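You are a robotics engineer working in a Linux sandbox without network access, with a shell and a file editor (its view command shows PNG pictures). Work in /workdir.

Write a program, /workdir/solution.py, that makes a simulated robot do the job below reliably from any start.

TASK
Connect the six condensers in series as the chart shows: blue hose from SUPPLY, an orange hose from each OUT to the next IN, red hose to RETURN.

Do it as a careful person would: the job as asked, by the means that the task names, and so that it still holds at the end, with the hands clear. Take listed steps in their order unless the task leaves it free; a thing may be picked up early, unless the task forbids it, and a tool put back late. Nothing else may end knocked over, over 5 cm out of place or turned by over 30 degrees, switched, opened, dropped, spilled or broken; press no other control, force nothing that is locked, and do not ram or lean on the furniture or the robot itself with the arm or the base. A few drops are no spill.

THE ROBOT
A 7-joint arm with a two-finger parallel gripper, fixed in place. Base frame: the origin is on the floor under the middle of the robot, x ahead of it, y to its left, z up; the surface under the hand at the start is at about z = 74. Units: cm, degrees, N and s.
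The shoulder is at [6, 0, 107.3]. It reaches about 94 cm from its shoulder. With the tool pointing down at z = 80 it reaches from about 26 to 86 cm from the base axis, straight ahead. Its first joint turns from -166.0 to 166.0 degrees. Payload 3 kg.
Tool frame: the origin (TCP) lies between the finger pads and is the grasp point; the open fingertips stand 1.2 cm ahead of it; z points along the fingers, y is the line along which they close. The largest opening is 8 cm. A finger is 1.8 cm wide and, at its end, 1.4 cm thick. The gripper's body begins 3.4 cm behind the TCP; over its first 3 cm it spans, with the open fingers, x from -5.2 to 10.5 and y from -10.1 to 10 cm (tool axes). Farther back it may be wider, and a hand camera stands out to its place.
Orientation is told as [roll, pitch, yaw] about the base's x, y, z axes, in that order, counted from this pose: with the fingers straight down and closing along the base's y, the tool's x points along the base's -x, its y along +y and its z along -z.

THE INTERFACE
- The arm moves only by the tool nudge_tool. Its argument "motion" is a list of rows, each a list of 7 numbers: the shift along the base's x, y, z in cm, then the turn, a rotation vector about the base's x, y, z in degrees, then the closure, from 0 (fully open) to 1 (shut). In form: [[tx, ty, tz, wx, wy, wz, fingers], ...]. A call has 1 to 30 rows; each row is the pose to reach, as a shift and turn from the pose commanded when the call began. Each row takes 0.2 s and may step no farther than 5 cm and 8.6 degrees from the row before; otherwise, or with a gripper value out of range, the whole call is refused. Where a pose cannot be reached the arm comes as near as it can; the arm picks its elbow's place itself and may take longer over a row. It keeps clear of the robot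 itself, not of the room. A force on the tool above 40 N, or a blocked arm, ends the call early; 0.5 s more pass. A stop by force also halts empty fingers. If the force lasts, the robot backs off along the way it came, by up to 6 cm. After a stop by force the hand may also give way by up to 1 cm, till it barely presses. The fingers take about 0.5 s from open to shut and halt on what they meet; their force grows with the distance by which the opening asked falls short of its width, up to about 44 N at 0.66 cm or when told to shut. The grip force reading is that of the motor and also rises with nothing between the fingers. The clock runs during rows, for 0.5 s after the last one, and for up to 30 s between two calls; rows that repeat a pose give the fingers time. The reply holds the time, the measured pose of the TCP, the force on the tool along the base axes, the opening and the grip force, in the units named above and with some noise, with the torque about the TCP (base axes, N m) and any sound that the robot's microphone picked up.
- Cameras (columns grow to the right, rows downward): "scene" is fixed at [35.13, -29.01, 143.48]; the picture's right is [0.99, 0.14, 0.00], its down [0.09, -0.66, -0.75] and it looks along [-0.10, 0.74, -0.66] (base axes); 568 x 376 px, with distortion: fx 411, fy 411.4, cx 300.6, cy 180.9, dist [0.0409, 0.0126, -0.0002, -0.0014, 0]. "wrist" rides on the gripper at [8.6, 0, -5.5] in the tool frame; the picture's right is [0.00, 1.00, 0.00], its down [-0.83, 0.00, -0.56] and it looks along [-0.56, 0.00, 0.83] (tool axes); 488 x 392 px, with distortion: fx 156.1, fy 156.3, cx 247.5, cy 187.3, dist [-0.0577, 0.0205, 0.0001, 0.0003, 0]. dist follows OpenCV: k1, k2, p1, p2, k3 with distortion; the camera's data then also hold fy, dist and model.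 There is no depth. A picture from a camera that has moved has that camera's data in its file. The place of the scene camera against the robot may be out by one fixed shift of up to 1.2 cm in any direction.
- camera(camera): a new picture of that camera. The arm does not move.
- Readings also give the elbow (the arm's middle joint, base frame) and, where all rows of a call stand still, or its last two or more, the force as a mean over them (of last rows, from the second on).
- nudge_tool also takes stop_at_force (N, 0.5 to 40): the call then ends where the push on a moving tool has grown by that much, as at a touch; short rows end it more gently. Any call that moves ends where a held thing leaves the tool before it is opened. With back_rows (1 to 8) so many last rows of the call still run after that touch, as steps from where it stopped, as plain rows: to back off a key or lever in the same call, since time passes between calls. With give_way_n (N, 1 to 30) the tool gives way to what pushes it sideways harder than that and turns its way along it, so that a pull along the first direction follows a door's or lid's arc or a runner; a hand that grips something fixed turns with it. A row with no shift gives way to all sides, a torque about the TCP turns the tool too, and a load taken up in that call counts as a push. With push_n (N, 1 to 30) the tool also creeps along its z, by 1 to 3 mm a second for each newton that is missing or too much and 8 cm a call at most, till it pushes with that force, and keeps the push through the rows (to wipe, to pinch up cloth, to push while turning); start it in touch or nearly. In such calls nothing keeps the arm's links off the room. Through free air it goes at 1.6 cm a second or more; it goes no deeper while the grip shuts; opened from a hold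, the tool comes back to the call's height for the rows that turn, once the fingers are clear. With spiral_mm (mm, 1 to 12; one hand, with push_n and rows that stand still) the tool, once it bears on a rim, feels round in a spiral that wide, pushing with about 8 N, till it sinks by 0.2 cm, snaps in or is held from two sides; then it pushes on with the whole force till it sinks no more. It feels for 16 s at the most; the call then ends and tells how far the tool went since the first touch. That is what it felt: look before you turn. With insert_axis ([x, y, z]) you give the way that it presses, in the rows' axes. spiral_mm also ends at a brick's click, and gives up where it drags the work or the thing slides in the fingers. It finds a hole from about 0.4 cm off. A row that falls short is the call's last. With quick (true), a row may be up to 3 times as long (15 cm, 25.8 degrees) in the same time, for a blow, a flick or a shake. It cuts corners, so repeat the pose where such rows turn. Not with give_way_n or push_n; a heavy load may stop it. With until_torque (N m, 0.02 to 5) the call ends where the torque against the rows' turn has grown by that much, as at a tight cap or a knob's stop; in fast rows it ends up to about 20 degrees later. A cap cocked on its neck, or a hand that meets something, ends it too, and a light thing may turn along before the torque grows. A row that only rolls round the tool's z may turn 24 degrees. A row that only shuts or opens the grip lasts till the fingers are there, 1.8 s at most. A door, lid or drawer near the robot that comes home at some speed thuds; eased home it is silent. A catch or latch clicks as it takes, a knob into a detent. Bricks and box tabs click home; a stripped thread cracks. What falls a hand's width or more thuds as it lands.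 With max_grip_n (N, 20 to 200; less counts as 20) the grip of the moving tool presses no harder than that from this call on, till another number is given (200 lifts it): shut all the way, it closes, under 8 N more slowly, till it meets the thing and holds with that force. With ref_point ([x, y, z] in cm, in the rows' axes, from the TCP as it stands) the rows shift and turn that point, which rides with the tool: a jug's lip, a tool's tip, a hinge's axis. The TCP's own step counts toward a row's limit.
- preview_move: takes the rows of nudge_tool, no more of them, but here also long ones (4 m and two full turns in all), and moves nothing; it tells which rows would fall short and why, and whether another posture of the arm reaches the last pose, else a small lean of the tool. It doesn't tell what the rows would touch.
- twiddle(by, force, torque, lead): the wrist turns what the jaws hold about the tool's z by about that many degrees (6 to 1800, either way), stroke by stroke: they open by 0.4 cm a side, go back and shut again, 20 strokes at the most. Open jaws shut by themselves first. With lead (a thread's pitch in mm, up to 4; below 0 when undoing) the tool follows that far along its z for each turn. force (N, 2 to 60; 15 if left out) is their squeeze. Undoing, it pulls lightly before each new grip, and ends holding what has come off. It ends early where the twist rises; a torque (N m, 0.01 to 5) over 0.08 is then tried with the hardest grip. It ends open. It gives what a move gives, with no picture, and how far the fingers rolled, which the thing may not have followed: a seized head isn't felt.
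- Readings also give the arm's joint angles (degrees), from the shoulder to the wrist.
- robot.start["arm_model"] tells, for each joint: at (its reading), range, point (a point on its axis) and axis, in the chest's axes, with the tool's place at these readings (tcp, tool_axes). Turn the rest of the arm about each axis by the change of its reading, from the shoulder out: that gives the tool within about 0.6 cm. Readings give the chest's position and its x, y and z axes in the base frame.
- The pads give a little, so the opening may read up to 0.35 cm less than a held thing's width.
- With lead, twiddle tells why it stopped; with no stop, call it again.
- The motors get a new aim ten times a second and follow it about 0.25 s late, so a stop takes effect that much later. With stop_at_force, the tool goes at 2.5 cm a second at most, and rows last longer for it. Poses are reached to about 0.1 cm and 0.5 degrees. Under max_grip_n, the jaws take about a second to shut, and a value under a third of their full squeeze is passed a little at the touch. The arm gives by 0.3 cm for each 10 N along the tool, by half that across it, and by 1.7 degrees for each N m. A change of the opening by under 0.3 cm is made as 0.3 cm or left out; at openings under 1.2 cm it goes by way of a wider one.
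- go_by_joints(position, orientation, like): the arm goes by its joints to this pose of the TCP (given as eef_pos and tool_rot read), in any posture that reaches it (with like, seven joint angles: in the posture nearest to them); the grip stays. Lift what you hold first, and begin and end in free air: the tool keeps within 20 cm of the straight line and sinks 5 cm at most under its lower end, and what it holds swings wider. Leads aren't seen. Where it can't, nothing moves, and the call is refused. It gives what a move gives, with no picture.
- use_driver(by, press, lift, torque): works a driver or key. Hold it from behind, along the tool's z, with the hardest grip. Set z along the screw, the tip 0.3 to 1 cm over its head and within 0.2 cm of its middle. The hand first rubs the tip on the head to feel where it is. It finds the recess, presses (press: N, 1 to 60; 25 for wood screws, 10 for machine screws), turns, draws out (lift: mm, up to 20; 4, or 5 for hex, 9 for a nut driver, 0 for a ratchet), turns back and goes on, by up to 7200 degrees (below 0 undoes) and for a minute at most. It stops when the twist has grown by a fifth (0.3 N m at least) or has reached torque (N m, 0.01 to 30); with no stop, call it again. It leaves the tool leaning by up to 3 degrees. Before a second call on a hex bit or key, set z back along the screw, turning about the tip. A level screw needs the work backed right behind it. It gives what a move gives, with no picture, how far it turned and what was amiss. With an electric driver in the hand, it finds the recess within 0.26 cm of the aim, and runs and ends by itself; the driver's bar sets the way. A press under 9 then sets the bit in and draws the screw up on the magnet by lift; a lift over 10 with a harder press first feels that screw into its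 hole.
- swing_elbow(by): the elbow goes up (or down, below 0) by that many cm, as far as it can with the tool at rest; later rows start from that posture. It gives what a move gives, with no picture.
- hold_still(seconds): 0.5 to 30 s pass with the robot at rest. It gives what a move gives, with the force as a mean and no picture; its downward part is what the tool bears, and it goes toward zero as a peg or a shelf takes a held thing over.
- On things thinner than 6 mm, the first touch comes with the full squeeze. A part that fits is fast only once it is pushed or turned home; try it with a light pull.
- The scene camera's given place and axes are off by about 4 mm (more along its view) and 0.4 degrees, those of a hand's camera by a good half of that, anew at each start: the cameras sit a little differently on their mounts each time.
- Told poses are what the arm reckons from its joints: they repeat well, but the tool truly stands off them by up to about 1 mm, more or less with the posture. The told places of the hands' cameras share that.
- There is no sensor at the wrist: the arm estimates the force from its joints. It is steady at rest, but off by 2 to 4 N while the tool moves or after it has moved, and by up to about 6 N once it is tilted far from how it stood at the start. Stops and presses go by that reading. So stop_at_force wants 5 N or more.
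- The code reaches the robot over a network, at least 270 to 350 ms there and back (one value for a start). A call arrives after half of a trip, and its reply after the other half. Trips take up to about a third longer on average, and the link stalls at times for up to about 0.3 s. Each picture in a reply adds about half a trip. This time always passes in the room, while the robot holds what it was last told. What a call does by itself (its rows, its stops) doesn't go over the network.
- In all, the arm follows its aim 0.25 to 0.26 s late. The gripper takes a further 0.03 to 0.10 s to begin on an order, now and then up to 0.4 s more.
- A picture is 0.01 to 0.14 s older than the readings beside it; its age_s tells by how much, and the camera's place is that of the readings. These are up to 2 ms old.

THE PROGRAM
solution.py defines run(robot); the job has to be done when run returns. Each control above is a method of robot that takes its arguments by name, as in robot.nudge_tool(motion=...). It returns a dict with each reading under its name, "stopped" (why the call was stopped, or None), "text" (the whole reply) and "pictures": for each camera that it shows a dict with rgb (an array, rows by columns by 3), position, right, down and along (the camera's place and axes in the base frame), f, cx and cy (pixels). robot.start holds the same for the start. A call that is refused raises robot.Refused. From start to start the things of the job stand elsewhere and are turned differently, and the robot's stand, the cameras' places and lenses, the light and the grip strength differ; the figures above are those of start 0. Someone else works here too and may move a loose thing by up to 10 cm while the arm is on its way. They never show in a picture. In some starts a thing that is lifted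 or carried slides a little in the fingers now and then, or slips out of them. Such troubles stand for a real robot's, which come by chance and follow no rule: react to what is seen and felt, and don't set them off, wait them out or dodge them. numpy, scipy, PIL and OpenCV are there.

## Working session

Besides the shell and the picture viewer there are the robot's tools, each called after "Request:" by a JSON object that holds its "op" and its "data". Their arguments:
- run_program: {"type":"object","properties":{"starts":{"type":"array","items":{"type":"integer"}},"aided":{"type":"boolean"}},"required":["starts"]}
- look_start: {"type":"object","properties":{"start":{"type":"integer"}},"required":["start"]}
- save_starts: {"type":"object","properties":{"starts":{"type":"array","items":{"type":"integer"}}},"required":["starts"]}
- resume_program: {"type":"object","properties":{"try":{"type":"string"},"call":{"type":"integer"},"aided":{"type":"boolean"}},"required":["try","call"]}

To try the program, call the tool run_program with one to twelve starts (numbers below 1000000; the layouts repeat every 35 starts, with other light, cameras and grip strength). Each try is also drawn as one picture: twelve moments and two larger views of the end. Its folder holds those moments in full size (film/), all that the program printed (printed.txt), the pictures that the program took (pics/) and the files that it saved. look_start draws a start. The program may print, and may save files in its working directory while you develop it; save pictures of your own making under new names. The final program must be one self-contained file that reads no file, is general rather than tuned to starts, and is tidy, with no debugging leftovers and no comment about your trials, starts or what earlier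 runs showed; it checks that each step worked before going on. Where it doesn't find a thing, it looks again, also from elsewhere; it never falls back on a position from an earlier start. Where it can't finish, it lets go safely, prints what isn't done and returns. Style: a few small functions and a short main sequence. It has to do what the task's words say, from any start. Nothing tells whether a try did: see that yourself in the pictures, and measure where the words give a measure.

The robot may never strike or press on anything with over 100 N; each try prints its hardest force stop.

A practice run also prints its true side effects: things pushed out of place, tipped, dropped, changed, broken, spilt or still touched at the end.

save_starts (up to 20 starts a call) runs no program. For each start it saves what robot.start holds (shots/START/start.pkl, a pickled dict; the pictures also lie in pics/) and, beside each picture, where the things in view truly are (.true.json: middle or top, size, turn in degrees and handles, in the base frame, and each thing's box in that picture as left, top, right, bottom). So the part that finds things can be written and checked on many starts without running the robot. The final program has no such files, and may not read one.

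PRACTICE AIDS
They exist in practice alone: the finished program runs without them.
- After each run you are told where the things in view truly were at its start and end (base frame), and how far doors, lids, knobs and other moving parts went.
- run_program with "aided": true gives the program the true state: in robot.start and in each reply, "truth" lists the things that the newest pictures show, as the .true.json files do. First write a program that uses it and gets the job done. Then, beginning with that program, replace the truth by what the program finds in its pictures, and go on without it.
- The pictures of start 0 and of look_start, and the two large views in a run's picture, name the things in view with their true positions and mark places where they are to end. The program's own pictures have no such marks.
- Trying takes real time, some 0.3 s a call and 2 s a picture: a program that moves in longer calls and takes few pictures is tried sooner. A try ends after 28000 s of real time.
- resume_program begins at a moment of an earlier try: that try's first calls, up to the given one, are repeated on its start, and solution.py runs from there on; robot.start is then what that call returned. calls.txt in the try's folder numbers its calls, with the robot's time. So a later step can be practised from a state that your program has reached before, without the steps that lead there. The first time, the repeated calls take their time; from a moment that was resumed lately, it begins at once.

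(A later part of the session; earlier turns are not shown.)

Request:
{"op": "run_program", "data": {"starts": [44,47,90,92,48,36,2,3,5,7,14,19], "aided": true}}

```text
start 44: the program ran to its end; ended at 3258 s after 1740 calls; force stops 2, the hardest at 40 N; side effects: bank hose orange4 a on the floor; bank hose orange4 b on the floor; picture: runs/026_start44/film.png
truly, at the start (base frame, cm): blue hose middle [32.1, 56.4, 74.4]; hose coupling middle [23.8, 52.4, 74.6], turned -50.0 degrees; hose coupling middle [26.6, 49.0, 74.6], turned -50.0 degrees; orange hose middle [18.6, 69.0, 74.4]; hose coupling middle [10.2, 65.2, 74.6], turned -52.0 degrees; hose coupling middle [12.9, 61.7, 74.6], turned -52.0 degrees; orange hose middle [29.9, 64.5, 74.4]; hose coupling middle [27.3, 65.4, 74.7], turned -82.0 degrees; hose coupling middle [27.9, 61.0, 74.6], turned -81.0 degrees; orange hose middle [52.0, 39.4, 74.4]; hose coupling middle [43.9, 35.6, 74.6], turned -53.0 degrees; hose coupling middle [46.5, 32.1, 74.6], turned -53.0 degrees; orange hose middle [41.2, 56.8, 78.0]; hose coupling middle [38.0, 50.6, 74.7], turned -19.0 degrees; hose coupling middle [42.0, 49.1, 74.6], turned -21.0 degrees; orange hose middle [62.2, 32.1, 74.4]
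truly, at the end (base frame, cm): blue hose middle [32.7, 71.4, 88.8]; hose coupling middle [34.1, 69.6, 79.9], turned -51.0 degrees; orange hose middle [48.7, 57.3, 88.8]; hose coupling middle [46.8, 58.0, 79.9], turned -36.0 degrees; hose coupling middle [49.6, 55.5, 79.8], turned -37.0 degrees; orange hose middle [31.8, 45.2, 74.6]; hose coupling middle [29.3, 44.5, 75.8], turned -33.0 degrees; hose coupling middle [27.5, 43.8, 74.7], turned -134.0 degrees; orange hose middle [38.2, 67.2, 88.7]; hose coupling middle [36.5, 67.5, 79.9], turned -56.0 degrees; hose coupling middle [39.3, 65.0, 80.0], turned -56.0 degrees; orange hose middle [44.6, 60.7, 88.5]; hose coupling middle [41.7, 62.8, 79.9], turned -53.0 degrees; hose coupling middle [44.5, 60.2, 79.9], turned -53.0 degrees; red hose middle [41.1, 37.9, 74.4]; hose coupling middle [31.8, 36.7, 74.7], turned -62.0 degrees
cap

start 47: the program ran to its end; ended at 1751 s after 978 calls; force stops 0; side effects: none; picture: runs/026_start47/film.png
truly, at the start (base frame, cm): blue hose middle [48.7, 39.9, 74.6]; hose coupling middle [44.0, 34.6, 74.6], turned -23.0 degrees; hose coupling middle [47.8, 32.8, 74.6], turned -25.0 degrees; orange hose middle [36.3, 45.0, 74.4]; hose coupling middle [27.0, 44.9, 74.6], turned -75.0 degrees; hose coupling middle [28.2, 40.5, 74.6], turned -75.0 degrees; orange hose middle [42.7, 45.3, 76.6]; hose coupling middle [34.2, 43.4, 74.6], turned -59.0 degrees; hose coupling middle [36.6, 39.5, 74.6], turned -59.0 degrees; orange hose middle [67.2, 18.9, 74.4]; hose coupling middle [59.5, 17.6, 74.6], turned -65.0 degrees; hose coupling middle [61.2, 13.7, 74.6], turned -66.0 degrees; orange hose middle [52.1, 31.6, 74.4]; hose coupling middle [43.7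, 27.2, 74.6], turned -32.0 degrees; hose coupling middle [47.4, 24.9, 74.6], turned -32.0 degrees; orange hose middle [73.8, 11.5, 74.7]
truly, at the end (base frame, cm): blue hose middle [48.4, 50.3, 86.7]; hose coupling middle [46.7, 51.9, 79.8], turned -57.0 degrees; hose coupling middle [49.9, 48.5, 79.9], turned -55.0 degrees; orange hose middle [63.3, 35.0, 88.8]; hose coupling middle [61.8, 36.1, 79.8], turned -30.0 degrees; hose coupling middle [64.4, 33.3, 79.8], turned -39.0 degrees; orange hose middle [57.6, 37.7, 88.0]; hose coupling middle [56.9, 41.2, 79.9], turned -23.0 degrees; hose coupling middle [59.6, 38.4, 79.9], turned -23.0 degrees; orange hose middle [67.9, 30.0, 87.4]; hose coupling middle [66.6, 31.0, 79.8], turned -38.0 degrees; hose coupling middle [69.3, 28.3, 79.8], turned -37.0 degrees; orange hose middle [55.2, 42.7, 88.0]; hose coupling middle [52.1, 46.2, 79.9], turned -56.0 degrees; hose coupling middle [54.8, 43.4, 79.9], turned -57.0 degrees; orange hose middle [72.8, 24.9, 83.0]
All hoses are connected.

start 90: the program ran to its end; ended at 2286 s after 1250 calls; force stops 0; side effects: none; picture: runs/026_start90/film.png
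truly, at the start (base frame, cm): blue hose middle [40.3, 38.3, 74.4]; hose coupling middle [32.8, 33.4, 74.6], turned -34.0 degrees; hose coupling middle [36.4, 30.9, 74.6], turned -34.0 degrees; orange hose middle [26.1, 56.3, 74.4]; hose coupling middle [20.8, 48.8, 74.6], turned -21.0 degrees; hose coupling middle [24.9, 47.2, 74.6], turned -21.0 degrees; orange hose middle [35.5, 46.9, 76.2]; hose coupling middle [30.7, 46.5, 74.7], turned -55.0 degrees; hose coupling middle [33.2, 42.9, 74.7], turned -55.0 degrees; orange hose middle [61.6, 21.1, 74.4]; hose coupling middle [54.9, 20.3, 74.6], turned -52.0 degrees; hose coupling middle [57.5, 16.8, 74.6], turned -53.0 degrees; orange hose middle [47.2, 30.8, 74.4]; hose coupling middle [39.7, 26.7, 74.6], turned -52.0 degrees; hose coupling middle [42.4, 23.2, 74.6], turned -52.0 degrees; orange hose middle [67.9, 13.0, 74.4]
truly, at the end (base frame, cm): blue hose middle [39.6, 53.4, 88.2]; hose coupling middle [36.5, 55.4, 79.8], turned -52.0 degrees; hose coupling middle [39.8, 52.1, 79.8], turned -50.0 degrees; orange hose middle [52.4, 37.4, 87.6]; hose coupling middle [51.9, 39.8, 79.8], turned -56.0 degrees; hose coupling middle [54.6, 37.1, 79.8], turned -54.0 degrees; orange hose middle [64.9, 28.5, 84.1]; hose coupling middle [61.8, 29.7, 79.9], turned 153.0 degrees; hose coupling middle [64.4, 27.3, 79.9], turned 93.0 degrees; orange hose middle [59.6, 33.9, 85.5]; hose coupling middle [56.8, 34.8, 79.8], turned -37.0 degrees; hose coupling middle [59.5, 32.1, 79.8], turned -38.0 degrees; orange hose middle [42.8, 48.8, 88.3]; hose coupling middle [42.0, 49.7, 79.8], turned -56.0 degrees; hose coupling middle [44.7, 47.0, 79.8], turned -56.0 degrees; orange hose middle [50.9, 41.4, 87.7]
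All hoses are connected.

start 92: the program ran to its end; ended at 2484 s after 1270 calls; force stops 1, the hardest at 40 N; side effects: none; picture: runs/026_start92/film.png
truly, at the start (base frame, cm): blue hose middle [55.9, 33.1, 74.4]; hose coupling middle [46.7, 34.1, 74.6], turned -82.0 degrees; hose coupling middle [47.3, 29.7, 74.6], turned -82.0 degrees; orange hose middle [53.7, 54.5, 74.4]; hose coupling middle [44.9, 57.3, 74.6], turned -94.0 degrees; hose coupling middle [44.6, 52.9, 74.6], turned -94.0 degrees; orange hose middle [64.0, 35.9, 77.4]; hose coupling middle [56.2, 37.5, 74.6], turned -91.0 degrees; hose coupling middle [56.1, 33.1, 74.6], turned -91.0 degrees; orange hose middle [57.4, 4.9, 76.0]; hose coupling middle [54.3, 7.7, 74.6], turned -106.0 degrees; hose coupling middle [53.1, 3.5, 74.6], turned -106.0 degrees; orange hose middle [62.1, 23.5, 74.4]; hose coupling middle [55.0, 25.3, 74.6], turned -93.0 degrees; hose coupling middle [54.7, 20.9, 74.6], turned -94.0 degrees; orange hose middle [63.8, 0.7, 74.8]
truly, at the end (base frame, cm): blue hose middle [70.2, 43.2, 88.8]; hose coupling middle [69.9, 45.6, 79.8], turned -103.0 degrees; hose coupling middle [69.9, 40.9, 79.9], turned -99.0 degrees; orange hose middle [69.9, 22.1, 88.9]; hose coupling middle [69.9, 23.8, 79.8], turned -84.0 degrees; hose coupling middle [69.9, 19.9, 80.0], turned -79.0 degrees; orange hose middle [73.1, 34.9, 87.5]; hose coupling middle [70.0, 34.0, 79.8], turned 78.0 degrees; hose coupling middle [70.0, 37.8, 79.8], turned 69.0 degrees; orange hose middle [69.0, 13.3, 83.5]; hose coupling middle [69.8, 16.7, 79.9], turned -42.0 degrees; hose coupling middle [70.0, 13.0, 80.1], turned -29.0 degrees; orange hose middle [70.0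, 29.4, 87.2]; hose coupling middle [69.9, 30.7, 79.8], turned -95.0 degrees; hose coupling middle [69.9, 26.9, 79.9], turned -85.0 degrees; orange hose middle [69.9, 7.9, 84.3]
All hoses are connected.

start 48: the program ran to its end; ended at 2839 s after 1503 calls; force stops 24, the hardest at 47 N; side effects: none; picture: runs/026_start48/film.png
truly, at the start (base frame, cm): blue hose middle [30.7, 57.8, 74.4]; hose coupling middle [24.1, 56.2, 74.6], turned -38.0 degrees; hose coupling middle [27.3, 53.5, 74.6], turned -39.0 degrees; orange hose middle [16.2, 65.6, 74.4]; hose coupling middle [7.6, 62.1, 74.6], turned -54.0 degrees; hose coupling middle [10.2, 58.6, 74.6], turned -54.0 degrees; orange hose middle [21.8, 55.4, 74.4]; hose coupling middle [17.5, 48.9, 74.6], turned -43.0 degrees; hose coupling middle [20.7, 45.9, 74.6], turned -42.0 degrees; orange hose middle [51.5, 32.0, 74.4]; hose coupling middle [42.3, 31.3, 74.6], turned -71.0 degrees; hose coupling middle [43.7, 27.1, 74.6], turned -72.0 degrees; orange hose middle [36.6, 51.9, 75.5]; hose coupling middle [33.9, 50.0, 74.8], turned -23.0 degrees; hose coupling middle [37.8, 48.4, 74.6], turned -21.0 degrees; orange hose middle [59.0, 33.8, 77.6]
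truly, at the end (base frame, cm): blue hose middle [28.9, 68.3, 85.3]; hose coupling middle [25.5, 71.0, 79.8], turned -38.0 degrees; hose coupling middle [28.7, 67.7, 79.8], turned -38.0 degrees; orange hose middle [32.6, 64.4, 88.8]; hose coupling middle [31.0, 65.4, 79.9], turned -32.0 degrees; hose coupling middle [33.7, 62.8, 79.9], turned -29.0 degrees; orange hose middle [33.8, 61.7, 86.6]; hose coupling middle [36.0, 60.4, 80.0], turned -34.0 degrees; hose coupling middle [38.5, 57.9, 79.9], turned -22.0 degrees; orange hose middle [42.8, 54.8, 88.9]; hose coupling middle [40.9, 55.6, 80.0], turned -56.0 degrees; hose coupling middle [43.6, 52.8, 80.1], turned -58.0 degrees; orange hose middle [49.9, 46.7, 85.7]; hose coupling middle [49.4, 48.8, 82.2], turned 1.0 degrees; hose coupling middle [47.9, 48.3, 80.0], turned 169.0 degrees; orange hose middle [49.9, 35.9, 77.5]
cap

start 36: the program ran to its end; ended at 2205 s after 1141 calls; force stops 1, the hardest at 54 N; side effects: none; picture: runs/026_start36/film.png
truly, at the start (base frame, cm): blue hose middle [31.6, 49.1, 74.7]; hose coupling middle [25.7, 47.2, 74.6], turned -67.0 degrees; hose coupling middle [27.3, 43.2, 74.6], turned -68.0 degrees; orange hose middle [10.7, 60.4, 74.4]; hose coupling middle [2.9, 55.6, 74.6], turned -45.0 degrees; hose coupling middle [6.0, 52.5, 74.6], turned -45.0 degrees; orange hose middle [21.4, 47.5, 74.4]; hose coupling middle [14.6, 41.3, 74.6], turned -36.0 degrees; hose coupling middle [18.2, 38.7, 74.6], turned -37.0 degrees; orange hose middle [52.5, 28.5, 76.0]; hose coupling middle [49.1, 29.1, 74.6], turned -60.0 degrees; hose coupling middle [51.5, 25.3, 74.7], turned -57.0 degrees; orange hose middle [36.5, 43.4, 74.6]; hose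 coupling middle [31.3, 40.7, 74.6], turned -40.0 degrees; hose coupling middle [34.8, 38.0, 74.6], turned -38.0 degrees; orange hose middle [54.1, 21.3, 74.6]
truly, at the end (base frame, cm): blue hose middle [28.1, 62.4, 86.1]; hose coupling middle [27.8, 62.8, 79.9], turned -46.0 degrees; hose coupling middle [31.0, 59.5, 79.9], turned -51.0 degrees; orange hose middle [44.3, 45.7, 88.8]; hose coupling middle [43.0, 47.0, 79.8], turned -37.0 degrees; hose coupling middle [45.6, 44.3, 79.9], turned -37.0 degrees; orange hose middle [34.6, 56.4, 88.8]; hose coupling middle [33.3, 57.2, 79.8], turned -55.0 degrees; hose coupling middle [35.9, 54.4, 79.9], turned -53.0 degrees; orange hose middle [54.5, 34.9, 82.0]; hose coupling middle [52.7, 36.9, 79.9], turned 48.0 degrees; hose coupling middle [55.4, 34.4, 79.9], turned 73.0 degrees; orange hose middle [39.7, 50.8, 85.1]; hose coupling middle [38.1, 52.1, 79.9], turned -56.0 degrees; hose coupling middle [40.8, 49.4, 79.8], turned -54.0 degrees; orange hose middle [51.2, 42.4, 87.8]
All hoses are connected.

start 2: the program ran to its end; ended at 1995 s after 1088 calls; force stops 0; side effects: none; picture: runs/026_start2/film.png
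truly, at the start (base frame, cm): blue hose middle [63.6, 31.2, 77.5]; hose coupling middle [57.0, 35.6, 74.7], turned -104.0 degrees; hose coupling middle [55.8, 31.5, 74.7], turned -106.0 degrees; orange hose middle [55.9, 49.8, 74.4]; hose coupling middle [47.2, 52.9, 74.6], turned -96.0 degrees; hose coupling middle [46.7, 48.6, 74.6], turned -96.0 degrees; orange hose middle [52.0, 35.9, 74.4]; hose coupling middle [44.0, 33.9, 74.6], turned -81.0 degrees; hose coupling middle [44.8, 29.6, 74.6], turned -80.0 degrees; orange hose middle [58.8, 7.5, 74.4]; hose coupling middle [49.9, 9.4, 74.6], turned -73.0 degrees; hose coupling middle [51.1, 5.2, 74.6], turned -73.0 degrees; orange hose middle [63.9, 26.9, 78.1]; hose coupling middle [56.5, 26.2, 74.6], turned -72.0 degrees; hose coupling middle [57.9, 22.0, 74.6], turned -72.0 degrees; orange hose middle [53.8, 0.1, 74.4]
truly, at the end (base frame, cm): blue hose middle [66.4, 43.9, 87.4]; hose coupling middle [69.5, 45.9, 79.9], turned -105.0 degrees; hose coupling middle [69.4, 41.3, 79.9], turned -95.0 degrees; orange hose middle [70.5, 36.4, 88.8]; hose coupling middle [69.4, 38.1, 79.9], turned -82.0 degrees; hose coupling middle [69.3, 34.3, 80.0], turned -87.0 degrees; orange hose middle [68.5, 25.3, 87.5]; hose coupling middle [69.0, 23.9, 79.9], turned -77.0 degrees; hose coupling middle [68.8, 20.4, 79.9], turned -80.0 degrees; orange hose middle [68.4, 12.5, 87.3]; hose coupling middle [68.7, 17.1, 79.8], turned -101.0 degrees; hose coupling middle [68.6, 13.4, 79.9], turned -98.0 degrees; orange hose middle [68.0, 32.9, 85.9]; hose coupling middle [69.1, 31.0, 80.0], turned 167.0 degrees; hose coupling middle [68.9, 27.3, 79.9], turned -176.0 degrees; orange hose middle [68.9, 8.3, 88.8]
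All hoses are connected.

start 3: the program ran to its end; ended at 3006 s after 1776 calls; force stops 0; side effects: bank hose red6 a on the floor; bank hose red6 b on the floor; picture: runs/026_start3/film.png
truly, at the start (base frame, cm): blue hose middle [29.7, 55.2, 74.4]; hose coupling middle [22.4, 52.3, 74.6], turned -49.0 degrees; hose coupling middle [25.3, 49.0, 74.6], turned -50.0 degrees; orange hose middle [16.7, 69.1, 74.4]; hose coupling middle [9.4, 63.5, 74.6], turned -38.0 degrees; hose coupling middle [12.8, 60.7, 74.6], turned -39.0 degrees; orange hose middle [20.7, 58.9, 74.4]; hose coupling middle [13.1, 53.7, 74.6], turned -42.0 degrees; hose coupling middle [16.3, 50.8, 74.6], turned -42.0 degrees; orange hose middle [42.0, 33.6, 74.4]; hose coupling middle [36.0, 26.6, 74.6], turned -26.0 degrees; hose coupling middle [39.9, 24.6, 74.6], turned -27.0 degrees; orange hose middle [34.1, 45.2, 74.4]; hose coupling middle [26.3, 40.3, 74.6], turned -44.0 degrees; hose coupling middle [29.5, 37.2, 74.6], turned -44.0 degrees; orange hose middle [61.2, 27.4, 74.4]
truly, at the end (base frame, cm): blue hose middle [28.9, 66.9, 87.3]; hose coupling middle [30.2, 65.1, 79.9], turned -35.0 degrees; orange hose middle [49.4, 47.7, 88.8]; hose coupling middle [47.9, 48.6, 79.9], turned -34.0 degrees; hose coupling middle [50.7, 46.0, 79.8], turned -37.0 degrees; orange hose middle [34.2, 61.7, 88.8]; hose coupling middle [32.6, 62.9, 79.8], turned -55.0 degrees; hose coupling middle [35.4, 60.3, 79.8], turned -55.0 degrees; orange hose middle [44.6, 52.5, 88.8]; hose coupling middle [42.8, 53.3, 79.8], turned -52.0 degrees; hose coupling middle [45.6, 50.8, 79.9], turned -49.0 degrees; orange hose middle [39.3, 57.0, 88.8]; hose coupling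 middle [37.7, 58.1, 79.8], turned -55.0 degrees; hose coupling middle [40.5, 55.5, 79.8], turned -53.0 degrees; orange hose middle [54.5, 42.5, 88.8]; hose coupling middle [53.0, 43.7, 79.8], turned -54.0 degrees
cap

start 5: the program ran to its end; ended at 1305 s after 736 calls; force stops 0; side effects: none; picture: runs/026_start5/film.png
truly, at the start (base frame, cm): blue hose middle [57.3, 31.3, 74.4]; hose coupling middle [48.9, 35.1, 74.6], turned -100.0 degrees; hose coupling middle [48.1, 30.8, 74.6], turned -100.0 degrees; orange hose middle [54.1, 53.0, 74.4]; hose coupling middle [45.0, 52.0, 74.6], turned -70.0 degrees; hose coupling middle [46.5, 47.8, 74.6], turned -70.0 degrees; orange hose middle [61.7, 43.1, 75.2]; hose coupling middle [56.0, 45.5, 74.6], turned -76.0 degrees; hose coupling middle [56.9, 41.3, 74.6], turned -77.0 degrees; orange hose middle [56.1, 7.3, 74.4]; hose coupling middle [47.0, 8.7, 74.6], turned -85.0 degrees; hose coupling middle [47.4, 4.3, 74.6], turned -85.0 degrees; orange hose middle [60.5, 12.0, 76.5]; hose coupling middle [53.3, 15.0, 74.7], turned -96.0 degrees; hose coupling middle [52.8, 10.6, 74.7], turned -95.0 degrees; orange hose middle [53.5, -2.7, 74.4]
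truly, at the end (base frame, cm): blue hose middle [67.6, 45.6, 88.8]; hose coupling middle [67.2, 48.1, 79.8], turned -99.0 degrees; hose coupling middle [67.3, 43.4, 79.8], turned -99.0 degrees; orange hose middle [67.7, 31.3, 88.8]; hose coupling middle [67.5, 33.2, 79.8], turned -78.0 degrees; hose coupling middle [67.7, 29.4, 79.8], turned -79.0 degrees; orange hose middle [68.4, 36.7, 84.7]; hose coupling middle [67.4, 40.2, 79.8], turned -71.0 degrees; hose coupling middle [67.6, 36.4, 79.9], turned -61.0 degrees; orange hose middle [68.2, 24.3, 88.8]; hose coupling middle [67.8, 26.2, 79.8], turned -96.0 degrees; hose coupling middle [67.9, 22.4, 79.9], turned -97.0 degrees; orange hose middle [66.0, 10.9, 87.1]; hose coupling middle [68.2, 12.2, 79.8], turned -115.0 degrees; hose coupling middle [68.3, 8.4, 79.9], turned -105.0 degrees; orange hose middle [68.4, 17.4, 88.8]
All hoses are connected.

start 7: the program ran to its end; ended at 3977 s after 2258 calls; force stops 0; side effects: bank hose orange1 a on the floor; bank hose orange1 b on the floor; picture: runs/026_start7/film.png
truly, at the start (base frame, cm): blue hose middle [56.5, 8.3, 77.3]; hose coupling middle [48.5, 9.0, 74.6], turned -81.0 degrees; hose coupling middle [49.1, 4.6, 74.6], turned -82.0 degrees; orange hose middle [52.3, 35.1, 74.4]; hose coupling middle [44.9, 40.2, 74.6], turned -113.0 degrees; hose coupling middle [44.0, 38.4, 74.6], turned -125.0 degrees; orange hose middle [49.7, 23.0, 74.8]; hose coupling middle [41.1, 24.6, 74.8], turned 69.0 degrees; hose coupling middle [41.0, 22.8, 74.7], turned 102.0 degrees; orange hose middle [50.3, -9.7, 74.4]; hose coupling middle [41.4, -7.2, 74.6], turned -92.0 degrees; hose coupling middle [41.2, -11.6, 74.6], turned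 -92.0 degrees; orange hose middle [50.4, 14.7, 74.4]; hose coupling middle [41.2, 15.4, 74.6], turned -81.0 degrees; hose coupling middle [41.9, 11.1, 74.6], turned -81.0 degrees; orange hose middle [52.4, -18.4, 74.4]
truly, at the end (base frame, cm): blue hose middle [59.4, 28.9, 87.2]; hose coupling middle [62.5, 30.8, 79.8], turned -97.0 degrees; hose coupling middle [62.5, 26.2, 79.9], turned -79.0 degrees; orange hose middle [62.6, 0.0, 88.8]; hose coupling middle [62.3, 2.0, 79.8], turned -100.0 degrees; hose coupling middle [62.3, -1.9, 79.8], turned -100.0 degrees; orange hose middle [62.6, 14.5, 88.9]; hose coupling middle [62.4, 16.0, 79.9], turned -90.0 degrees; hose coupling middle [62.3, 12.2, 80.1], turned -91.0 degrees; orange hose middle [62.8, 21.1, 88.8]; hose coupling middle [62.5, 23.0, 79.8], turned -100.0 degrees; hose coupling middle [62.4, 19.1, 79.8], turned -99.0 degrees; orange hose middle [63.0, 9.5, 88.0]; hose coupling middle [62.4, 9.1, 80.0], turned -91.0 degrees; hose coupling middle [62.3, 5.2, 79.9], turned -98.0 degrees; red hose middle [48.1, -8.9, 76.4]
cap

start 14: the program ran to its end; ended at 2945 s after 1524 calls; force stops 2, the hardest at 40 N; side effects: none; picture: runs/026_start14/film.png
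truly, at the start (base frame, cm): blue hose middle [26.9, 61.4, 74.4]; hose coupling middle [20.4, 58.1, 74.6], turned -19.0 degrees; hose coupling middle [24.4, 56.6, 74.6], turned -19.0 degrees; orange hose middle [14.8, 74.1, 74.4]; hose coupling middle [7.7, 73.0, 74.6], turned -65.0 degrees; hose coupling middle [9.5, 69.0, 74.6], turned -66.0 degrees; orange hose middle [21.0, 70.1, 77.7]; hose coupling middle [14.2, 65.8, 74.7], turned -42.0 degrees; hose coupling middle [17.5, 62.9, 74.6], turned -42.0 degrees; orange hose middle [44.3, 43.6, 76.6]; hose coupling middle [38.7, 40.2, 74.6], turned -41.0 degrees; hose coupling middle [42.1, 37.3, 74.7], turned -41.0 degrees; orange hose middle [37.1, 50.8, 76.9]; hose coupling middle [28.2, 51.5, 74.7], turned -75.0 degrees; hose coupling middle [29.5, 47.3, 74.6], turned -74.0 degrees; orange hose middle [44.4, 32.6, 74.4]
truly, at the end (base frame, cm): blue hose middle [25.7, 73.5, 85.1]; hose coupling middle [21.8, 77.2, 79.8], turned -41.0 degrees; hose coupling middle [24.9, 73.7, 79.8], turned -47.0 degrees; orange hose middle [28.2, 70.3, 86.8]; hose coupling middle [27.0, 71.3, 79.9], turned -35.0 degrees; hose coupling middle [29.6, 68.5, 79.9], turned -41.0 degrees; orange hose middle [39.2, 54.4, 87.2]; hose coupling middle [41.2, 55.8, 79.8], turned -100.0 degrees; hose coupling middle [43.7, 53.0, 79.9], turned -91.0 degrees; orange hose middle [48.4, 50.9, 85.3]; hose coupling middle [46.0, 50.6, 79.9], turned -170.0 degrees; hose coupling middle [48.4, 47.9, 79.9], turned 129.0 degrees; orange hose middle [35.6, 56.5, 87.0]; hose coupling middle [36.4, 61.0, 79.8], turned -62.0 degrees; hose coupling middle [39.0, 58.2, 79.8], turned -48.0 degrees; orange hose middle [33.2, 64.9, 88.8]
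cap

start 19: the program ran to its end; ended at 1982 s after 1099 calls; force stops 1, the hardest at 40 N; side effects: none; picture: runs/026_start19/film.png
truly, at the start (base frame, cm): blue hose middle [19.3, 57.0, 74.7]; hose coupling middle [10.4, 57.4, 74.6], turned -77.0 degrees; hose coupling middle [10.6, 53.9, 74.7], turned -82.0 degrees; orange hose middle [9.5, 78.0, 74.4]; hose coupling middle [0.4, 79.9, 74.6], turned -61.0 degrees; hose coupling middle [2.5, 76.1, 74.6], turned -61.0 degrees; orange hose middle [15.9, 70.7, 76.3]; hose coupling middle [8.7, 66.1, 74.7], turned -47.0 degrees; hose coupling middle [11.8, 62.8, 74.7], turned -47.0 degrees; orange hose middle [44.2, 42.8, 76.4]; hose coupling middle [35.5, 41.4, 74.6], turned -66.0 degrees; hose coupling middle [37.3, 37.4, 74.6], turned -66.0 degrees; orange hose middle [18.3, 61.1, 75.3]; hose coupling middle [19.1, 51.9, 74.8], turned 21.0 degrees; hose coupling middle [24.1, 53.7, 74.7], turned 24.0 degrees; orange hose middle [53.1, 35.0, 74.4]
truly, at the end (base frame, cm): blue hose middle [18.9, 79.7, 88.8]; hose coupling middle [17.0, 81.2, 79.8], turned -68.0 degrees; hose coupling middle [20.3, 77.9, 79.8], turned -71.0 degrees; orange hose middle [42.8, 56.8, 85.1]; hose coupling middle [37.5, 60.8, 79.9], turned -49.0 degrees; hose coupling middle [40.3, 58.3, 79.9], turned -44.0 degrees; orange hose middle [26.9, 68.9, 88.1]; hose coupling middle [27.5, 70.7, 79.8], turned -62.0 degrees; hose coupling middle [30.2, 68.0, 79.8], turned -58.0 degrees; orange hose middle [42.3, 53.1, 88.3]; hose coupling middle [42.4, 55.9, 79.9], turned -57.0 degrees; hose coupling middle [45.1, 53.2, 79.8], turned -42.0 degrees; orange hose middle [24.1, 74.5, 88.8]; hose coupling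 middle [22.6, 75.7, 79.8], turned -33.0 degrees; hose coupling middle [25.3, 73.0, 79.9], turned -34.0 degrees; orange hose middle [34.1, 64.7, 88.8]
All hoses are connected.
```

```bash
cd /workdir; python3 sm.py 026 | sed 's/ J[-0-9]*>[-0-9]*/j/g; s/jjj*/jj/g; s/ g[0-9]*([0-9.]*)H out[0-9.]*\/[0-9]* p/ p/g' | cut -c1-900
```

```text
== 2jj
 L0@85j D12 D18 p1.S c(-3.8,-4.5,-2.9|0.81) g33(0.84)H out2.8/47.S hooked
 L2@648j D41!slip D47j p3.S c(-3.2,-4.2,-0.6|0.86) g62(0.82)H.S
 L4@1167j p4..S c(3.3,-5.6,-2.4|0.59) g78(0.17) c(1.6,-4.5,-2.9|0.86) g84(0.72)H out2.7/45H out2.7/48 c(0.9,-4.5,-3.1|0.87) g92(0.18) unplug!POP p4@@.Sj c(-1.7,-4.7,-2.8|0.77) g99(0.86)H out2.7/28... regripS
 L6@2148j p6.S c(-3.4,-4.6,-0.3|0.87) g116(0.87)H.. regrip c(-3.9,-4.4,-1.7|0.86) g125(0.82)H out3.0/41.S
 L8@2778 p8.S c(4.4,-4.5,-2.8|0.89) g142(0.86)H out2.7/47..S
 L10@3041 p10.S c(4.2,-4.3,-1.0|0.85) g159(0.8)H.S
 L12@3305 D166 p12 fetch0 [] p12.S c(2.7,0.8,2.0|0.83) g195(0.81)H.Sjj V210:############## lost[] END@3890
== 3jj
 L0@90 p0!slipj fetch0 [] p1.S c(-1.6,-4.4,-2.6|0.84) g34(0.85)H out2.6/46.S
 L2@508 p2.S c(4.1,-4.2,-1.6|0.87) g51(0.81)H out2.6/47.S
 L4@803 p4j.S c(4.2,-4.1,-1.5|0.84) g68(0.85)H.S
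 L6@1076 D75 p6.S c(3.9,-3.3,1.2|0.83) g90(0.53)H.S
 L8@1475j D97 p9j.S c(-3.7,-4.2,-0.5|0.83)j g112(0.75)H.S
 L10@1831 D119 p10!thud!slipj fetch5 [([28.0, 1.0, 7.0], 0.79)] p10.S c(4.2,-4.1,-1.6|0.86)j g147(0.86)H out2.7/45.S
 L12@2340 p12!slipj fetch11 [([53.0, -2.0, 1.0], 0.97)]!thud fetch0 []j fetch0 [] fetch0 []jj fetch0 [] fetch0 []j fetch0 [] fetch0 []jj fetch0 [] fetch0 []j fetch0 [] fetch0 []jj fetch0 [] fetch0 []j fetch0 [] fetch0 []jj fetch0 [] fetch0 []j fetch0 [] fetch0 []jj fetch0 [] fetch0 []j fetch0 [] fetch0 []jj fetch0 [] fetch0 []j fetch0 [] fetch0 []jj fetch0 [] fetch0 []j fetch0 [] fetch0 []jj fetch0 [] fetch0 []j fetch0 [] fetch0 []jj fetch0 [] fetch0 []j fetch0 [] fetch0 []j fetch0 [] END@6016
== 5jj
 L0@93j D12 p0.Sjj c(4.1,-4.2,-1.6|0.77) g27(0.85)H out2.7/45.S
 L2@505j p3..S c(-1.6,-4.5,-2.9|0.87) g44(0.9)H out2.9/41.S
 L4@832j p5.Sj c(-4.5,-4.2,-1.6|0.84) g61(0.87)H out2.7/42.S
 L6@1100 p6.S c(4.2,-4.2,-1.6|0.87) g78(0.87)H out2.8/42.S
 L8@1388 D86 p8j.S c(4.0,-4.3,-1.7|0.78) g101(0.88)H out2.8/40.S
 L10@1773 p10.S c(5.1,-1.3,2.0|0.7) g118(0.62)H.S
 L12@2066 p12.S c(4.0,-3.5,1.2|0.81) g134(0.86)H.S V149:###########?## lost[] END@2454
== 7jj
 L0@115j p0.S c(3.8,-4.4,-2.8|0.75) g21(0.81)H out2.5/56.S
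 L2@399j p2.S c(3.3,-4.2,-0.3|0.8) g38(0.66)H.S
 L4@686j p4.S c(4.2,-4.2,-0.3|0.79) g54(0.73)H.S
 L6@947j D61 p6.!thud.. regripS c(0.6,-4.3,-1.4|0.83) g76(0.8)H.S
 L8@1373 D83 D89 D95 p9!thud!slipj fetch3 [([22.0, -4.0, 2.0], 0.87)]!thud D114j D120 D126 p8.S c(3.7,-4.2,-1.3|0.81) g141(0.77)H.S
 L10@2364 fetch0 [] fetch1 [([17.0, 1.0, 9.0], 0.79)] fetch0 [] fetch0 [] fetch0 [] fetch1 [([19.0, -0.0, 9.0], 0.73)] fetch0 [] fetch1 [([17.0, 1.0, 9.0], 0.66)] fetch0 [] fetch0 [] fetch0 [] fetch0 [] fetch0 [] fetch0 [] fetch0 [] fetch1 [([17.0, 1.0, 9.0], 0.65)] fetch0 [] fetch1 [([17.0, 1.0, 9.0], 0.73)] fetch0 [] fetch1 [([17.0, 1.0, 9.0], 0.73)] fetch0 [] fetch0 [] fetch0 [] fetch1 [([17.0, 1.0, 9.0], 0.74)] fetch0 [] fetch1 [([17.0, 1.0, 9.0], 0.72)] fetch0 [] fetch0 [] fetch0 [] fetch1 [([17.0, 1.0, 9.0], 0.73)] fetch0 [] fetch0 [] fetch0 [] fetch1 [([17.0, 1.0, 9.0], 0.74)] fetch0 [] fetch1 [([17.0, 1.0, 9.0], 0.73)] fetch0 [] fetch1 [([17.0, 1.0, 9.0], 0.73)] fetch0 [] fetch1 [([17.0, 1.0, 9.0], 0.71)] fetch0 [] fetch1 [([17.0, 1.0, 9.0], 0.62)] fetch0 [] fetch0 [] fetch0 [] fetch1 [([18.0, 0.0, 9.0], 0.78)]!POP V613:?###.##### lost[5] c(3.8,-0.1,2.1|0.69) g619(0.53)H.S
 L10@5173j fetch0 [] fetch1 [([19.0, 0.0, 10.0], 0.65)] fetch0 [] fetch1 [([17.0, 1.0, 9.0], 0.68)] fetch0 [] fetch1 [([17.0, 1.0, 9.0], 0.72)] fetch0 [] fetch1 [([17.0, 1.0, 9.0], 0.69)] fetch0 [] fetch0 [] fetch0 [] END@6015
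== 14jj
 L0@96 D12 D18 D24!slip D30 p1.S c(-0.2,-4.6,-3.0|0.61) g45(0.28)j c(-0.8,-4.5,-3.0|0.74) g51(0.23)H out3.1/45H out3.0/45.S
 L2@1061 p3!thudj.S c(-1.3,-5.0,-2.3|0.87) g69(0.81)H out2.6/43.S
 L4@1370 p4. regripS c(4.3,-4.1,-1.6|0.82) g86(0.85)H out2.7/43..S
 L6@1693 D94 p7.S c(-2.5,-4.5,-2.8|0.85) g109(0.84)H out2.3/57H out2.4/54.S
 L8@2089 D118 g125(0.85) g132(0.86) D138j D144 D150j D156 g163(0.85) aside0.9H out2.3/47H out2.7/48 p9j.S c(-4.3,-4.7,-3.0|0.8) g172(0.87)!40N c(-4.3,-4.7,-3.0|0.8)j g178(0.88)H out2.8/45.S
 L10@3101 p10.S c(4.9,-4.5,-0.2|0.81) g195(0.83)H..........!40Nj c(4.1,-4.9,-2.0|0.84) g204(0.68)H out2.8/77H out2.5/77j c(2.9,-5.0,-2.1|0.76) g212(0.69)H out3.0/76H out2.9/77 unplug c(3.7,-4.9,-1.3|0.83) g220(0.71)H........... regrip regrip unplug c(4.1,-4.6,-0.4|0.8) g229(0.65)H.......... unplug c(4.1,-4.8,-0.7|0.77) g238(0.63)H.......... unplug!POP g248(0.86)H out1.8/47H out2.0/47 p11@@@@. regripSj unplug!POP p11@@j.Sj c(3.3,-3.9,0.5|0.75) g268(0.8)H.S
 L12@5991 END@6059
== 19jj
 L0@90j D12jj p0j.S c(4.1,-4.1,-1.6|0.79) g27(0.85)H out2.7/45.S
 L2@557 p2.S c(2.7,1.1,2.0|0.72) g44(0.69)H.S
 L4@824 p4jj..S c(2.8,-4.1,-1.6|0.89) g60(0.89)H out2.6/46.S
 L6@1133 D68 D74!40N p7.S c(-4.5,-4.2,-1.5|0.9) g89(0.88)H out2.7/43.S
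 L8@1615 D97 g104(0.86) aside0.6H out2.6/45 p9jj. regripS c(4.6,-4.8,-2.0|0.84) g112(0.86)H out2.7/49.S
 L10@2079 D120 p11.S c(-3.1,-4.5,-2.8|0.9) g135(0.9)H out2.4/55..S
 L12@2442 p12.Sj c(3.5,-4.2,-0.8|0.82) g152(0.85)H.Sjj V167:###########.## lost[2]j c(-4.0,-0.3,1.1|0.53) g173(0.66)H!POP......... regrip regripjj V190:############# lost[]j c(-3.6,-4.1,-1.6|0.88) g196(0.89)H out2.8/42.Sj V212:###########.## lost[2]j c(-3.9,-0.1,1.1|0.55) g218(0.63)H!POP.Sj V233:############## lost[] END@3821
== 36jj
 L0@92 D12jj p0j..S c(1.1,-4.5,-2.9|0.79) g27(0.8)H out3.0/47.S
 L2@637 p2.S c(3.8,-3.4,1.2|0.79) g44(0.56)H.S
 L4@918 D51 p4.S c(2.6,-4.4,-1.4|0.86) g66(0.52)H.S
 L6@1301 D73 p7j..S c(-3.9,-4.2,-1.6|0.86)j g88(0.86)H out2.7/44.S
 L8@1697 D96 D102 p8.S c(3.3,-4.3,-2.0|0.86) g117(0.76)H out2.8/43.S
 L10@2151j D125 g132(0.88) aside-0.1H out3.3/34 p11@@@@. regrip regripj fetch2 [([32.0, 2.0, 7.0], 0.61)]j D147 D153 p11@@@@. regripS nospinj unplug!POP p11@@.S nospinjj c(1.3,-4.2,-1.6|0.81) g179(0.84)H out2.6/38.S
 L12@3565 p12.Sj c(5.6,-5.0,-2.6|0.69) g196(0.13) c(4.2,-4.8,-2.9|0.72) g202(0.26)j c(1.9,-4.8,-2.9|0.73) g208(0.82)H out2.6/45.Sjj V224:##?########### lost[] END@4133
== 44jj
 L0@89 p0j.S c(4.8,-4.2,-1.6|0.82) g21(0.87)H out2.7/45.S
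 L2@415 D29 g36(0.44) D42 p2j.....S!POP!thud c(-12.3,-13.3,-0.9|0.69) g57(0.34) V63:.## lost[2]j fetch3 [([-4.0, -4.0, 0.0], 0.78)]!thud p2.S c(3.2,-4.2,-1.7|0.9) g83(0.9)H out2.7/45.S
 L4@1445 p4.S c(5.1,-4.5,-2.8|0.91) g100(0.88)H out2.8/46..S
 L6@1714 D108 p7j.S c(-4.5,-4.2,-1.6|0.89)j g123(0.89)H out2.7/45.S
 L8@2068 D131 g138(0.87) aside0.0H out2.8/49 aside-0.1H out2.7/54 y0/62 g144(0.88) aside-0.0H out2.9/57!slip aside-0.2 y33/56 g149(0.89) aside-0.1 y0/48 g153(0.89) aside-0.0H out2.9/49 aside-0.5j D163!slip g170(0.84) aside0.0H out2.8/50 aside0.0H out2.9/49 y0/62 g176(0.86) aside0.0H out2.9/62 aside-0.0 y33/56 g181(0.89) aside0.2H out3.0/53 p9@@@@.. regripS nospinj unplugj!POP p9@@. regripS nospinjj c(-1.1,-3.2,0.7|0.7) unplug!POP p9@@@@... regrip regripj fetch3 [([23.0, -2.0, 10.0], 0.88)] g227(0.57)H out2.4/53!slip y0/62 y33/56 y0/48 y-25/62 y30/48 y20/64 g232(0.71)!40N aside-0.6j p9@@@@..S!40N nospinjj c(-11.9,-9.8,3.9|0.53)j g252(0.53) unplug!POP p9@@.S nospinj c(-12.1,-9.6,3.9|0.52)jj unplugjj!POP D269 D275 D281 D287j D293 D299 D305jj D311 D317 END@6038
== 47jj
 L0@121j D12jj D18jj D24jj p0.S c(1.7,-4.5,-2.8|0.77) g39(0.25)jj c(0.9,-4.4,-2.8|0.6)j g45(0.26)H out2.1/61H out2.5/63.. regripS
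 L2@857 p2..S c(5.8,-4.2,-1.6|0.86) g63(0.74)H out2.7/45.S
 L4@1183jj p4jj...S c(7.2,-4.6,-2.9|0.91) g80(0.58)H out2.8/52.S
 L6@1534 p7jj.S c(-4.0,-4.2,-1.7|0.84) g97(0.67)H out2.7/42.S
 L8@1813 p9j.S c(-2.3,-4.3,-2.2|0.91) g114(0.89)H out2.5/49.S
 L10@2088 D122 g129(0.87) aside-0.0H out2.6/51 aside-0.1H out2.6/50j y0/62 g135(0.87) aside0.0H out2.7/62 aside-0.0H out2.7/62 y33/56 p11@@@@jj.S c(1.1,-5.2,0.4|0.69) g149(0.6)H.. regripS
 L12@2770 p12.S c(-3.4,-4.5,-0.5|0.86) g165(0.8)H.Sjj V180:##?########### lost[] END@3264
== 48jj
 L0@93 D12 p1.S c(-0.3,-4.5,-3.0|0.77) g27(0.82)H out3.0/46.S
 L2@552 p3j.S c(-3.8,-4.2,-1.6|0.85) g44(0.87)H out2.8/46.S hooked
 L4@839 p4j.S c(-2.9,-4.3,0.1|0.83) g61(0.83)H.S
 L6@1192 D68 g75(0.7) aside-0.2H out2.6/45 aside0.0H out2.0/46 y0/62 g81(0.8) aside-0.4 y33/56 g85(0.78)H out3.0/72H out2.2/60 p7@@@@. regrip regrip.... regrip regripjj fetch1 [([16.0, -4.0, 9.0], 0.69)]jj p6..S c(4.2,-4.2,-1.6|0.87) g110(0.87)H out2.8/42.S
 L8@2484 g119(0.53) aside-0.5 y0/62 g123(0.82)!thud aside-0.5 y33/56 y0/48 y-25/62 g127(0.85) aside-0.1 y30/48 p9@@@@.S c(0.3,-4.1,-0.2|0.61) g139(0.64)H.................... c(-0.2,-4.1,-0.6|0.64)j g148(0.77)H.S!40N
 L10@3653 D155 p10!slipj fetch1 [([33.0, -1.0, 5.0], 0.63)]!POPjj V179:??######## lost[] anew9H!40N..!40N!40N!slipj shift 12 [0.51, -0.02, 0.28] 0.12 c(3.0,-0.4,1.3|0.59) g188(0.57)H!40N!40N!40Nj shift 12 [-0.0, -0.67, -0.75] 0.08 c(3.0,-0.4,1.3|0.61) g197(0.67)H!40N!slipj c(3.0,-0.3,1.4|0.56) g204(0.71)H!40N unplug!POP p8@@.................... shift 11 [0.01, -0.92, -1.14] 0.18 fetch12 [([39.0, 3.0, 9.0], 1.0)]j p9!40N!40Nj shift 10 [0.09, 0.32, 0.36] 0.11 fetch11 [([36.0, -1.0, 8.0], 0.77)] p9j fetch13 [([37.0, -2.0, 6.0], 0.83)] p9!thud!slipj fetch13 [([36.0, -1.0, 6.0], 0.72)] END@6024
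== 90jj
 L0@84 D12 p0.S c(4.3,-4.5,-2.8|0.8) g27(0.2)H out2.7/46.S
 L2@547 D35 p2.S c(3.1,-4.2,-1.6|0.86) g50(0.83)H out2.6/45.S
 L4@940 p4.S c(6.1,-4.5,-2.8|0.86) g67(0.78)H out2.8/44.S
 L6@1201 D75j p6j.S c(4.2,-4.2,-1.6|0.86)j g90(0.84)H out2.7/43.S
 L8@1637 D98 p9.S c(-1.0,-4.5,-2.9|0.87)j g113(0.86)H out2.7/47.S
 L10@2006 D121jj g128(0.86)H out1.3/43 y0/62 g133(0.86)H out1.3/68 y33/56 g138(0.86)H out3.1/56H out1.7/54 y0/48 g144(0.85) y-25/62 g148(0.86) aside-0.5!slip y30/48 g152(0.85)H out2.0/46H out1.6/30j y20/64 p11@@@@!thud!slip fetch6 [([28.0, -1.0, 8.0], 0.97)]j p11@@@@.S c(-3.3,-6.3,4.6|0.62) g179(0.21)j c(-4.6,-1.5,1.9|0.62) g185(0.62) unplug!POPj g197(0.86) y0/62 g201(0.84) aside-0.2 y33/56 g205(0.87) y0/48 g209(0.85) aside-0.1 y-25/62 p11@@@@..S c(1.3,-4.1,-0.6|0.85) g221(0.89)H.S
 L12@3913jj p12.S c(3.9,-3.5,1.2|0.86) g237(0.88)H.Sjj V252:############## lost[] END@4246
== 92jj
 L0@115j D12!thud p0.Sj c(4.1,-4.1,-1.6|0.81) g27(0.85)H out2.6/47..S
 L2@530j p2.S c(5.7,-4.4,-2.5|0.91) g44(0.88)H out2.7/43.S
 L4@820j p4.S c(1.1,-4.5,-2.9|0.89) g61(0.83)H out3.0/44...S
 L6@1084 D69 p7.S c(-4.1,-4.3,-0.6|0.85) g84(0.78)H.S
 L8@1518j g92(0.86) y0/62 g96(0.88) y33/56 p9@@@@j.. regripSj c(0.6,-4.1,-1.4|0.84) g108(0.81)H.S
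 L10@2087 D115 p10.S c(-3.5,-9.1,5.3|0.62) g130(0.17) c(1.6,-1.8,4.7|0.63) g136(0.4) c(3.3,0.3,4.3|0.61) g142(0.26) unplug!POP p10@@. regrip!40N regrip..........j fetch2 [([31.0, 3.0, 7.0], 0.69)] p11!slip fetch0 [] p11.S c(-3.7,-3.6,4.7|0.66) g178(0.3) c(-3.4,-3.4,4.7|0.66) g184(0.4) c(-0.8,0.1,4.3|0.6) unplug!POP p11@@@@.S c(0.2,-4.4,-0.3|0.76) g204(0.77)H...........S
 L12@4690 p12.S c(3.5,-4.2,-0.8|0.83) g222(0.82)H.S V237:###??######### lost[] END@5055
```

```bash
cd /workdir && grep -n "EV p12" -B14 -A42 runs/026_start3/trace.txt | grep -v "# found\|# pair\|# shift\|# pic" | sed 's/ q \[[^]]*\]//; s/stopped in row \([0-9]*\): /STOP\1 /' | cut -c1-190 | head -64; grep -n "EV fetch11" -A22 runs/026_start3/trace.txt | sed 's/ q \[[^]]*\]//; s/stopped in row \([0-9]*\): /STOP\1 /' | cut -c1-150
```

```text
1184-t 1371.6 [20.98, -20.85, -0.22] e 0.09 0.2 F [0, 1, 1] g 2.58 0  
1186-# close [21.81, -21.48, -4.11] [0.68, -0.72, 0.08] -> [21.78, -21.54, -4.16] [0.69, -0.71, 0.1] [21.75, -21.59, -4.22] 0.79
1187-t 1373.9 [21.16, -20.92, -1.53] e 0.09 0.4 F [1, 1, 2] g 2.58 0  
1188-t 1375.3 [21.15, -21.0, -2.72] e 0.05 0.0 F [0, 0, 2] g 2.58 0  
1189-t 1378.1 [21.22, -21.01, -3.32] e 0.52 0.1 F [1, 0, 3] g 2.58 0  STOP10 the force on the tool changed by as much as was asked; the commanded pose now lies on the row's line, as far alon
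1190-# touch -0.02
1191-t 1379.3 [21.25, -21.0, -3.21] e 0.03 0.1 F [1, 0, 1] g 2.58 0  
1192-t 1381.0 [21.25, -21.0, -3.21] e 0.01 0.4 F [1, 0, 1] g 1.22 17  
1193-t 1382.0 [21.26, -20.99, -3.22] e 0.01 0.0 F [1, 0, 1] g 1.16 44  
1194-# held [-0.12, 0.0, 1.2] [0.78, 0.0, 0.63]
1196-# in hand [-0.12, 0.0, 1.2] [0.78, 0.0, 0.63] -> [-0.12, 0.06, 1.24] 48.92 1.03
1197-# EV out2.7/48
1198:# EV p12
1199-t 1384.5 [21.21, -21.12, 6.04] e 0.14 0.1 F [0, 1, 0] g 1.16 44  
1200-t 1386.7 [21.15, -18.04, 9.89] e 0.04 0.3 F [1, 2, 0] g 1.16 44  
1201-t 1389.0 [21.19, -14.93, 13.7] e 0.10 0.3 F [1, 0, 1] g 1.16 44  
1202-t 1390.8 [32.33, -14.1, 13.71] e 0.11 0.4 F [-1, 1, 1] g 1.16 44  
1203-t 1392.7 [43.35, -13.07, 13.76] e 0.08 0.1 F [0, 0, 2] g 1.16 44  
1204-t 1396.1 [43.38, -2.88, 3.95] e 0.13 0.2 F [1, -2, -1] g 1.19 44  
1205-t 1397.8 [42.74, -1.0, 3.96] e 0.05 0.4 F [1, -1, 1] g 0.0 31  STOP4 the held thing left the tool; the commanded pose is now the measured one
1207-# in hand [-0.12, 0.06, 1.24] [0.75, -0.0, 0.66] -> [-0.48, 0.23, 0.63] 47.87 1.1
1208-t 1400.1 [42.74, -1.0, 3.96] e 0.00 0.0 F [1, -2, 1] g 2.41 0  
1209-t 1402.3 [42.7, -8.93, 5.1] e 0.07 0.1 F [3, 2, 3] g 2.41 0  
1210-t 1403.7 [42.7, -12.99, 12.06] e 0.07 0.1 F [2, 0, 1] g 1.29 0  
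1211-t 1405.4 [30.86, -13.01, 11.97] e 0.05 0.2 F [2, 0, 1] g 1.29 0  
1212-t 1406.6 [31.01, -10.47, 7.46] e 0.12 0.2 F [1, 1, 2] g 1.29 0  
1213-t 1407.9 [30.87, -10.51, 7.59] e 0.10 0.3 F [1, 1, 1] g 1.29 0  
1215-t 1410.1 [39.25, -10.57, 7.5] e 0.07 0.4 F [1, 1, 2] g 1.29 0  
1217-t 1412.3 [47.58, -10.45, 7.47] e 0.06 0.2 F [1, 2, 2] g 1.29 0  
1219-t 1414.4 [55.93, -10.49, 7.54] e 0.05 0.2 F [0, 3, 1] g 1.29 0  
1221-t 1417.2 [48.86, -10.52, 12.93] e 0.08 0.2 F [2, 0, 2] g 1.29 0  
1222-# EV J-63>-59
1223-t 1419.0 [49.0, -10.49, 13.02] e 0.10 0.1 F [1, 2, 0] g 1.29 0  
1225-# EV fetch11 [([53.0, -2.0, 1.0], 0.97)]
1226-t 1426.5 [53.35, -5.44, 7.24] e 0.15 0.3 F [2, 1, 1] g 2.58 0  
1227-t 1429.6 [53.12, -2.73, 2.93] e 0.04 0.2 F [3, -1, 3] g 2.58 0  
1228-t 1431.1 [53.02, -2.09, 1.97] e 0.08 0.1 F [3, 0, 3] g 2.58 0  
1229-t 1432.5 [52.97, -1.76, 1.38] e 0.02 0.1 F [3, 1, 3] g 2.58 0  
1230-t 1435.3 [52.96, -1.74, 1.43] e 0.05 0.4 F [3, 1, 3] g 0.54 22  
1231-t 1443.0 [52.98, -1.75, 18.76] e 0.09 0.1 F [1, 2, -2] g 0.48 44  
1232-t 1444.1 [52.97, -1.75, 19.37] e 0.06 0.1 F [1, 2, -2] g 0.48 44  
1233-t 1446.6 [52.96, -13.95, 19.37] e 0.05 0.2 F [2, 4, 0] g 0.48 44  
1234-t 1451.0 [21.79, -17.94, 2.48] e 0.10 0.2 F [-1, 2, 1] g 0.48 44  
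1235-t 1454.5 [21.74, -20.74, -3.37] e 0.18 0.1 F [-1, 4, 6] g 0.48 44  
1236-t 1456.5 [21.73, -20.74, -3.36] e 0.02 0.1 F [0, 3, 2] g 2.38 0  
1237-t 1458.8 [21.77, -20.77, 4.47] e 0.18 0.1 F [0, 1, 0] g 2.38 0  
1238-t 1460.2 [21.78, -20.8, 12.02] e 0.03 0.0 F [1, 1, -1] g 1.29 0 thud 
1239-t 1461.9 [8.33, -17.34, 12.61] e 0.14 0.4 F [1, 1, 0] g 1.29 0  
1240-t 1464.3 [-4.87, -13.95, 12.84] e 0.21 0.3 F [1, 1, 3] g 1.29 0  
1225:# EV fetch11 [([53.0, -2.0, 1.0], 0.97)]
1226-t 1426.5 [53.35, -5.44, 7.24] e 0.15 0.3 F [2, 1, 1] g 2.58 0  
1227-t 1429.6 [53.12, -2.73, 2.93] e 0.04 0.2 F [3, -1, 3] g 2.58 0  
1228-t 1431.1 [53.02, -2.09, 1.97] e 0.08 0.1 F [3, 0, 3] g 2.58 0  
1229-t 1432.5 [52.97, -1.76, 1.38] e 0.02 0.1 F [3, 1, 3] g 2.58 0  
1230-t 1435.3 [52.96, -1.74, 1.43] e 0.05 0.4 F [3, 1, 3] g 0.54 22  
1231-t 1443.0 [52.98, -1.75, 18.76] e 0.09 0.1 F [1, 2, -2] g 0.48 44  
1232-t 1444.1 [52.97, -1.75, 19.37] e 0.06 0.1 F [1, 2, -2] g 0.48 44  
1233-t 1446.6 [52.96, -13.95, 19.37] e 0.05 0.2 F [2, 4, 0] g 0.48 44  
1234-t 1451.0 [21.79, -17.94, 2.48] e 0.10 0.2 F [-1, 2, 1] g 0.48 44  
1235-t 1454.5 [21.74, -20.74, -3.37] e 0.18 0.1 F [-1, 4, 6] g 0.48 44  
1236-t 1456.5 [21.73, -20.74, -3.36] e 0.02 0.1 F [0, 3, 2] g 2.38 0  
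1237-t 1458.8 [21.77, -20.77, 4.47] e 0.18 0.1 F [0, 1, 0] g 2.38 0  
1238-t 1460.2 [21.78, -20.8, 12.02] e 0.03 0.0 F [1, 1, -1] g 1.29 0 thud 
1239-t 1461.9 [8.33, -17.34, 12.61] e 0.14 0.4 F [1, 1, 0] g 1.29 0  
1240-t 1464.3 [-4.87, -13.95, 12.84] e 0.21 0.3 F [1, 1, 3] g 1.29 0  
1241-t 1466.1 [-5.06, -14.11, 13.03] e 0.13 0.3 F [1, 1, 2] g 1.29 0  
1242-t 1467.3 [-5.0, -14.03, 13.05] e 0.06 0.4 F [1, 1, 2] g 1.29 0  
1243-# pic 164 wall 2607
1244-t 1469.7 [7.0, -17.02, 12.93] e 0.07 0.2 F [1, 3, 1] g 1.29 0  
1245-# pic 165 wall 2612
1246-t 1472.1 [18.99, -13.91, 13.05] e 0.11 0.2 F [1, 1, 1] g 1.29 0  
1247-# pic 166 wall 2616
```

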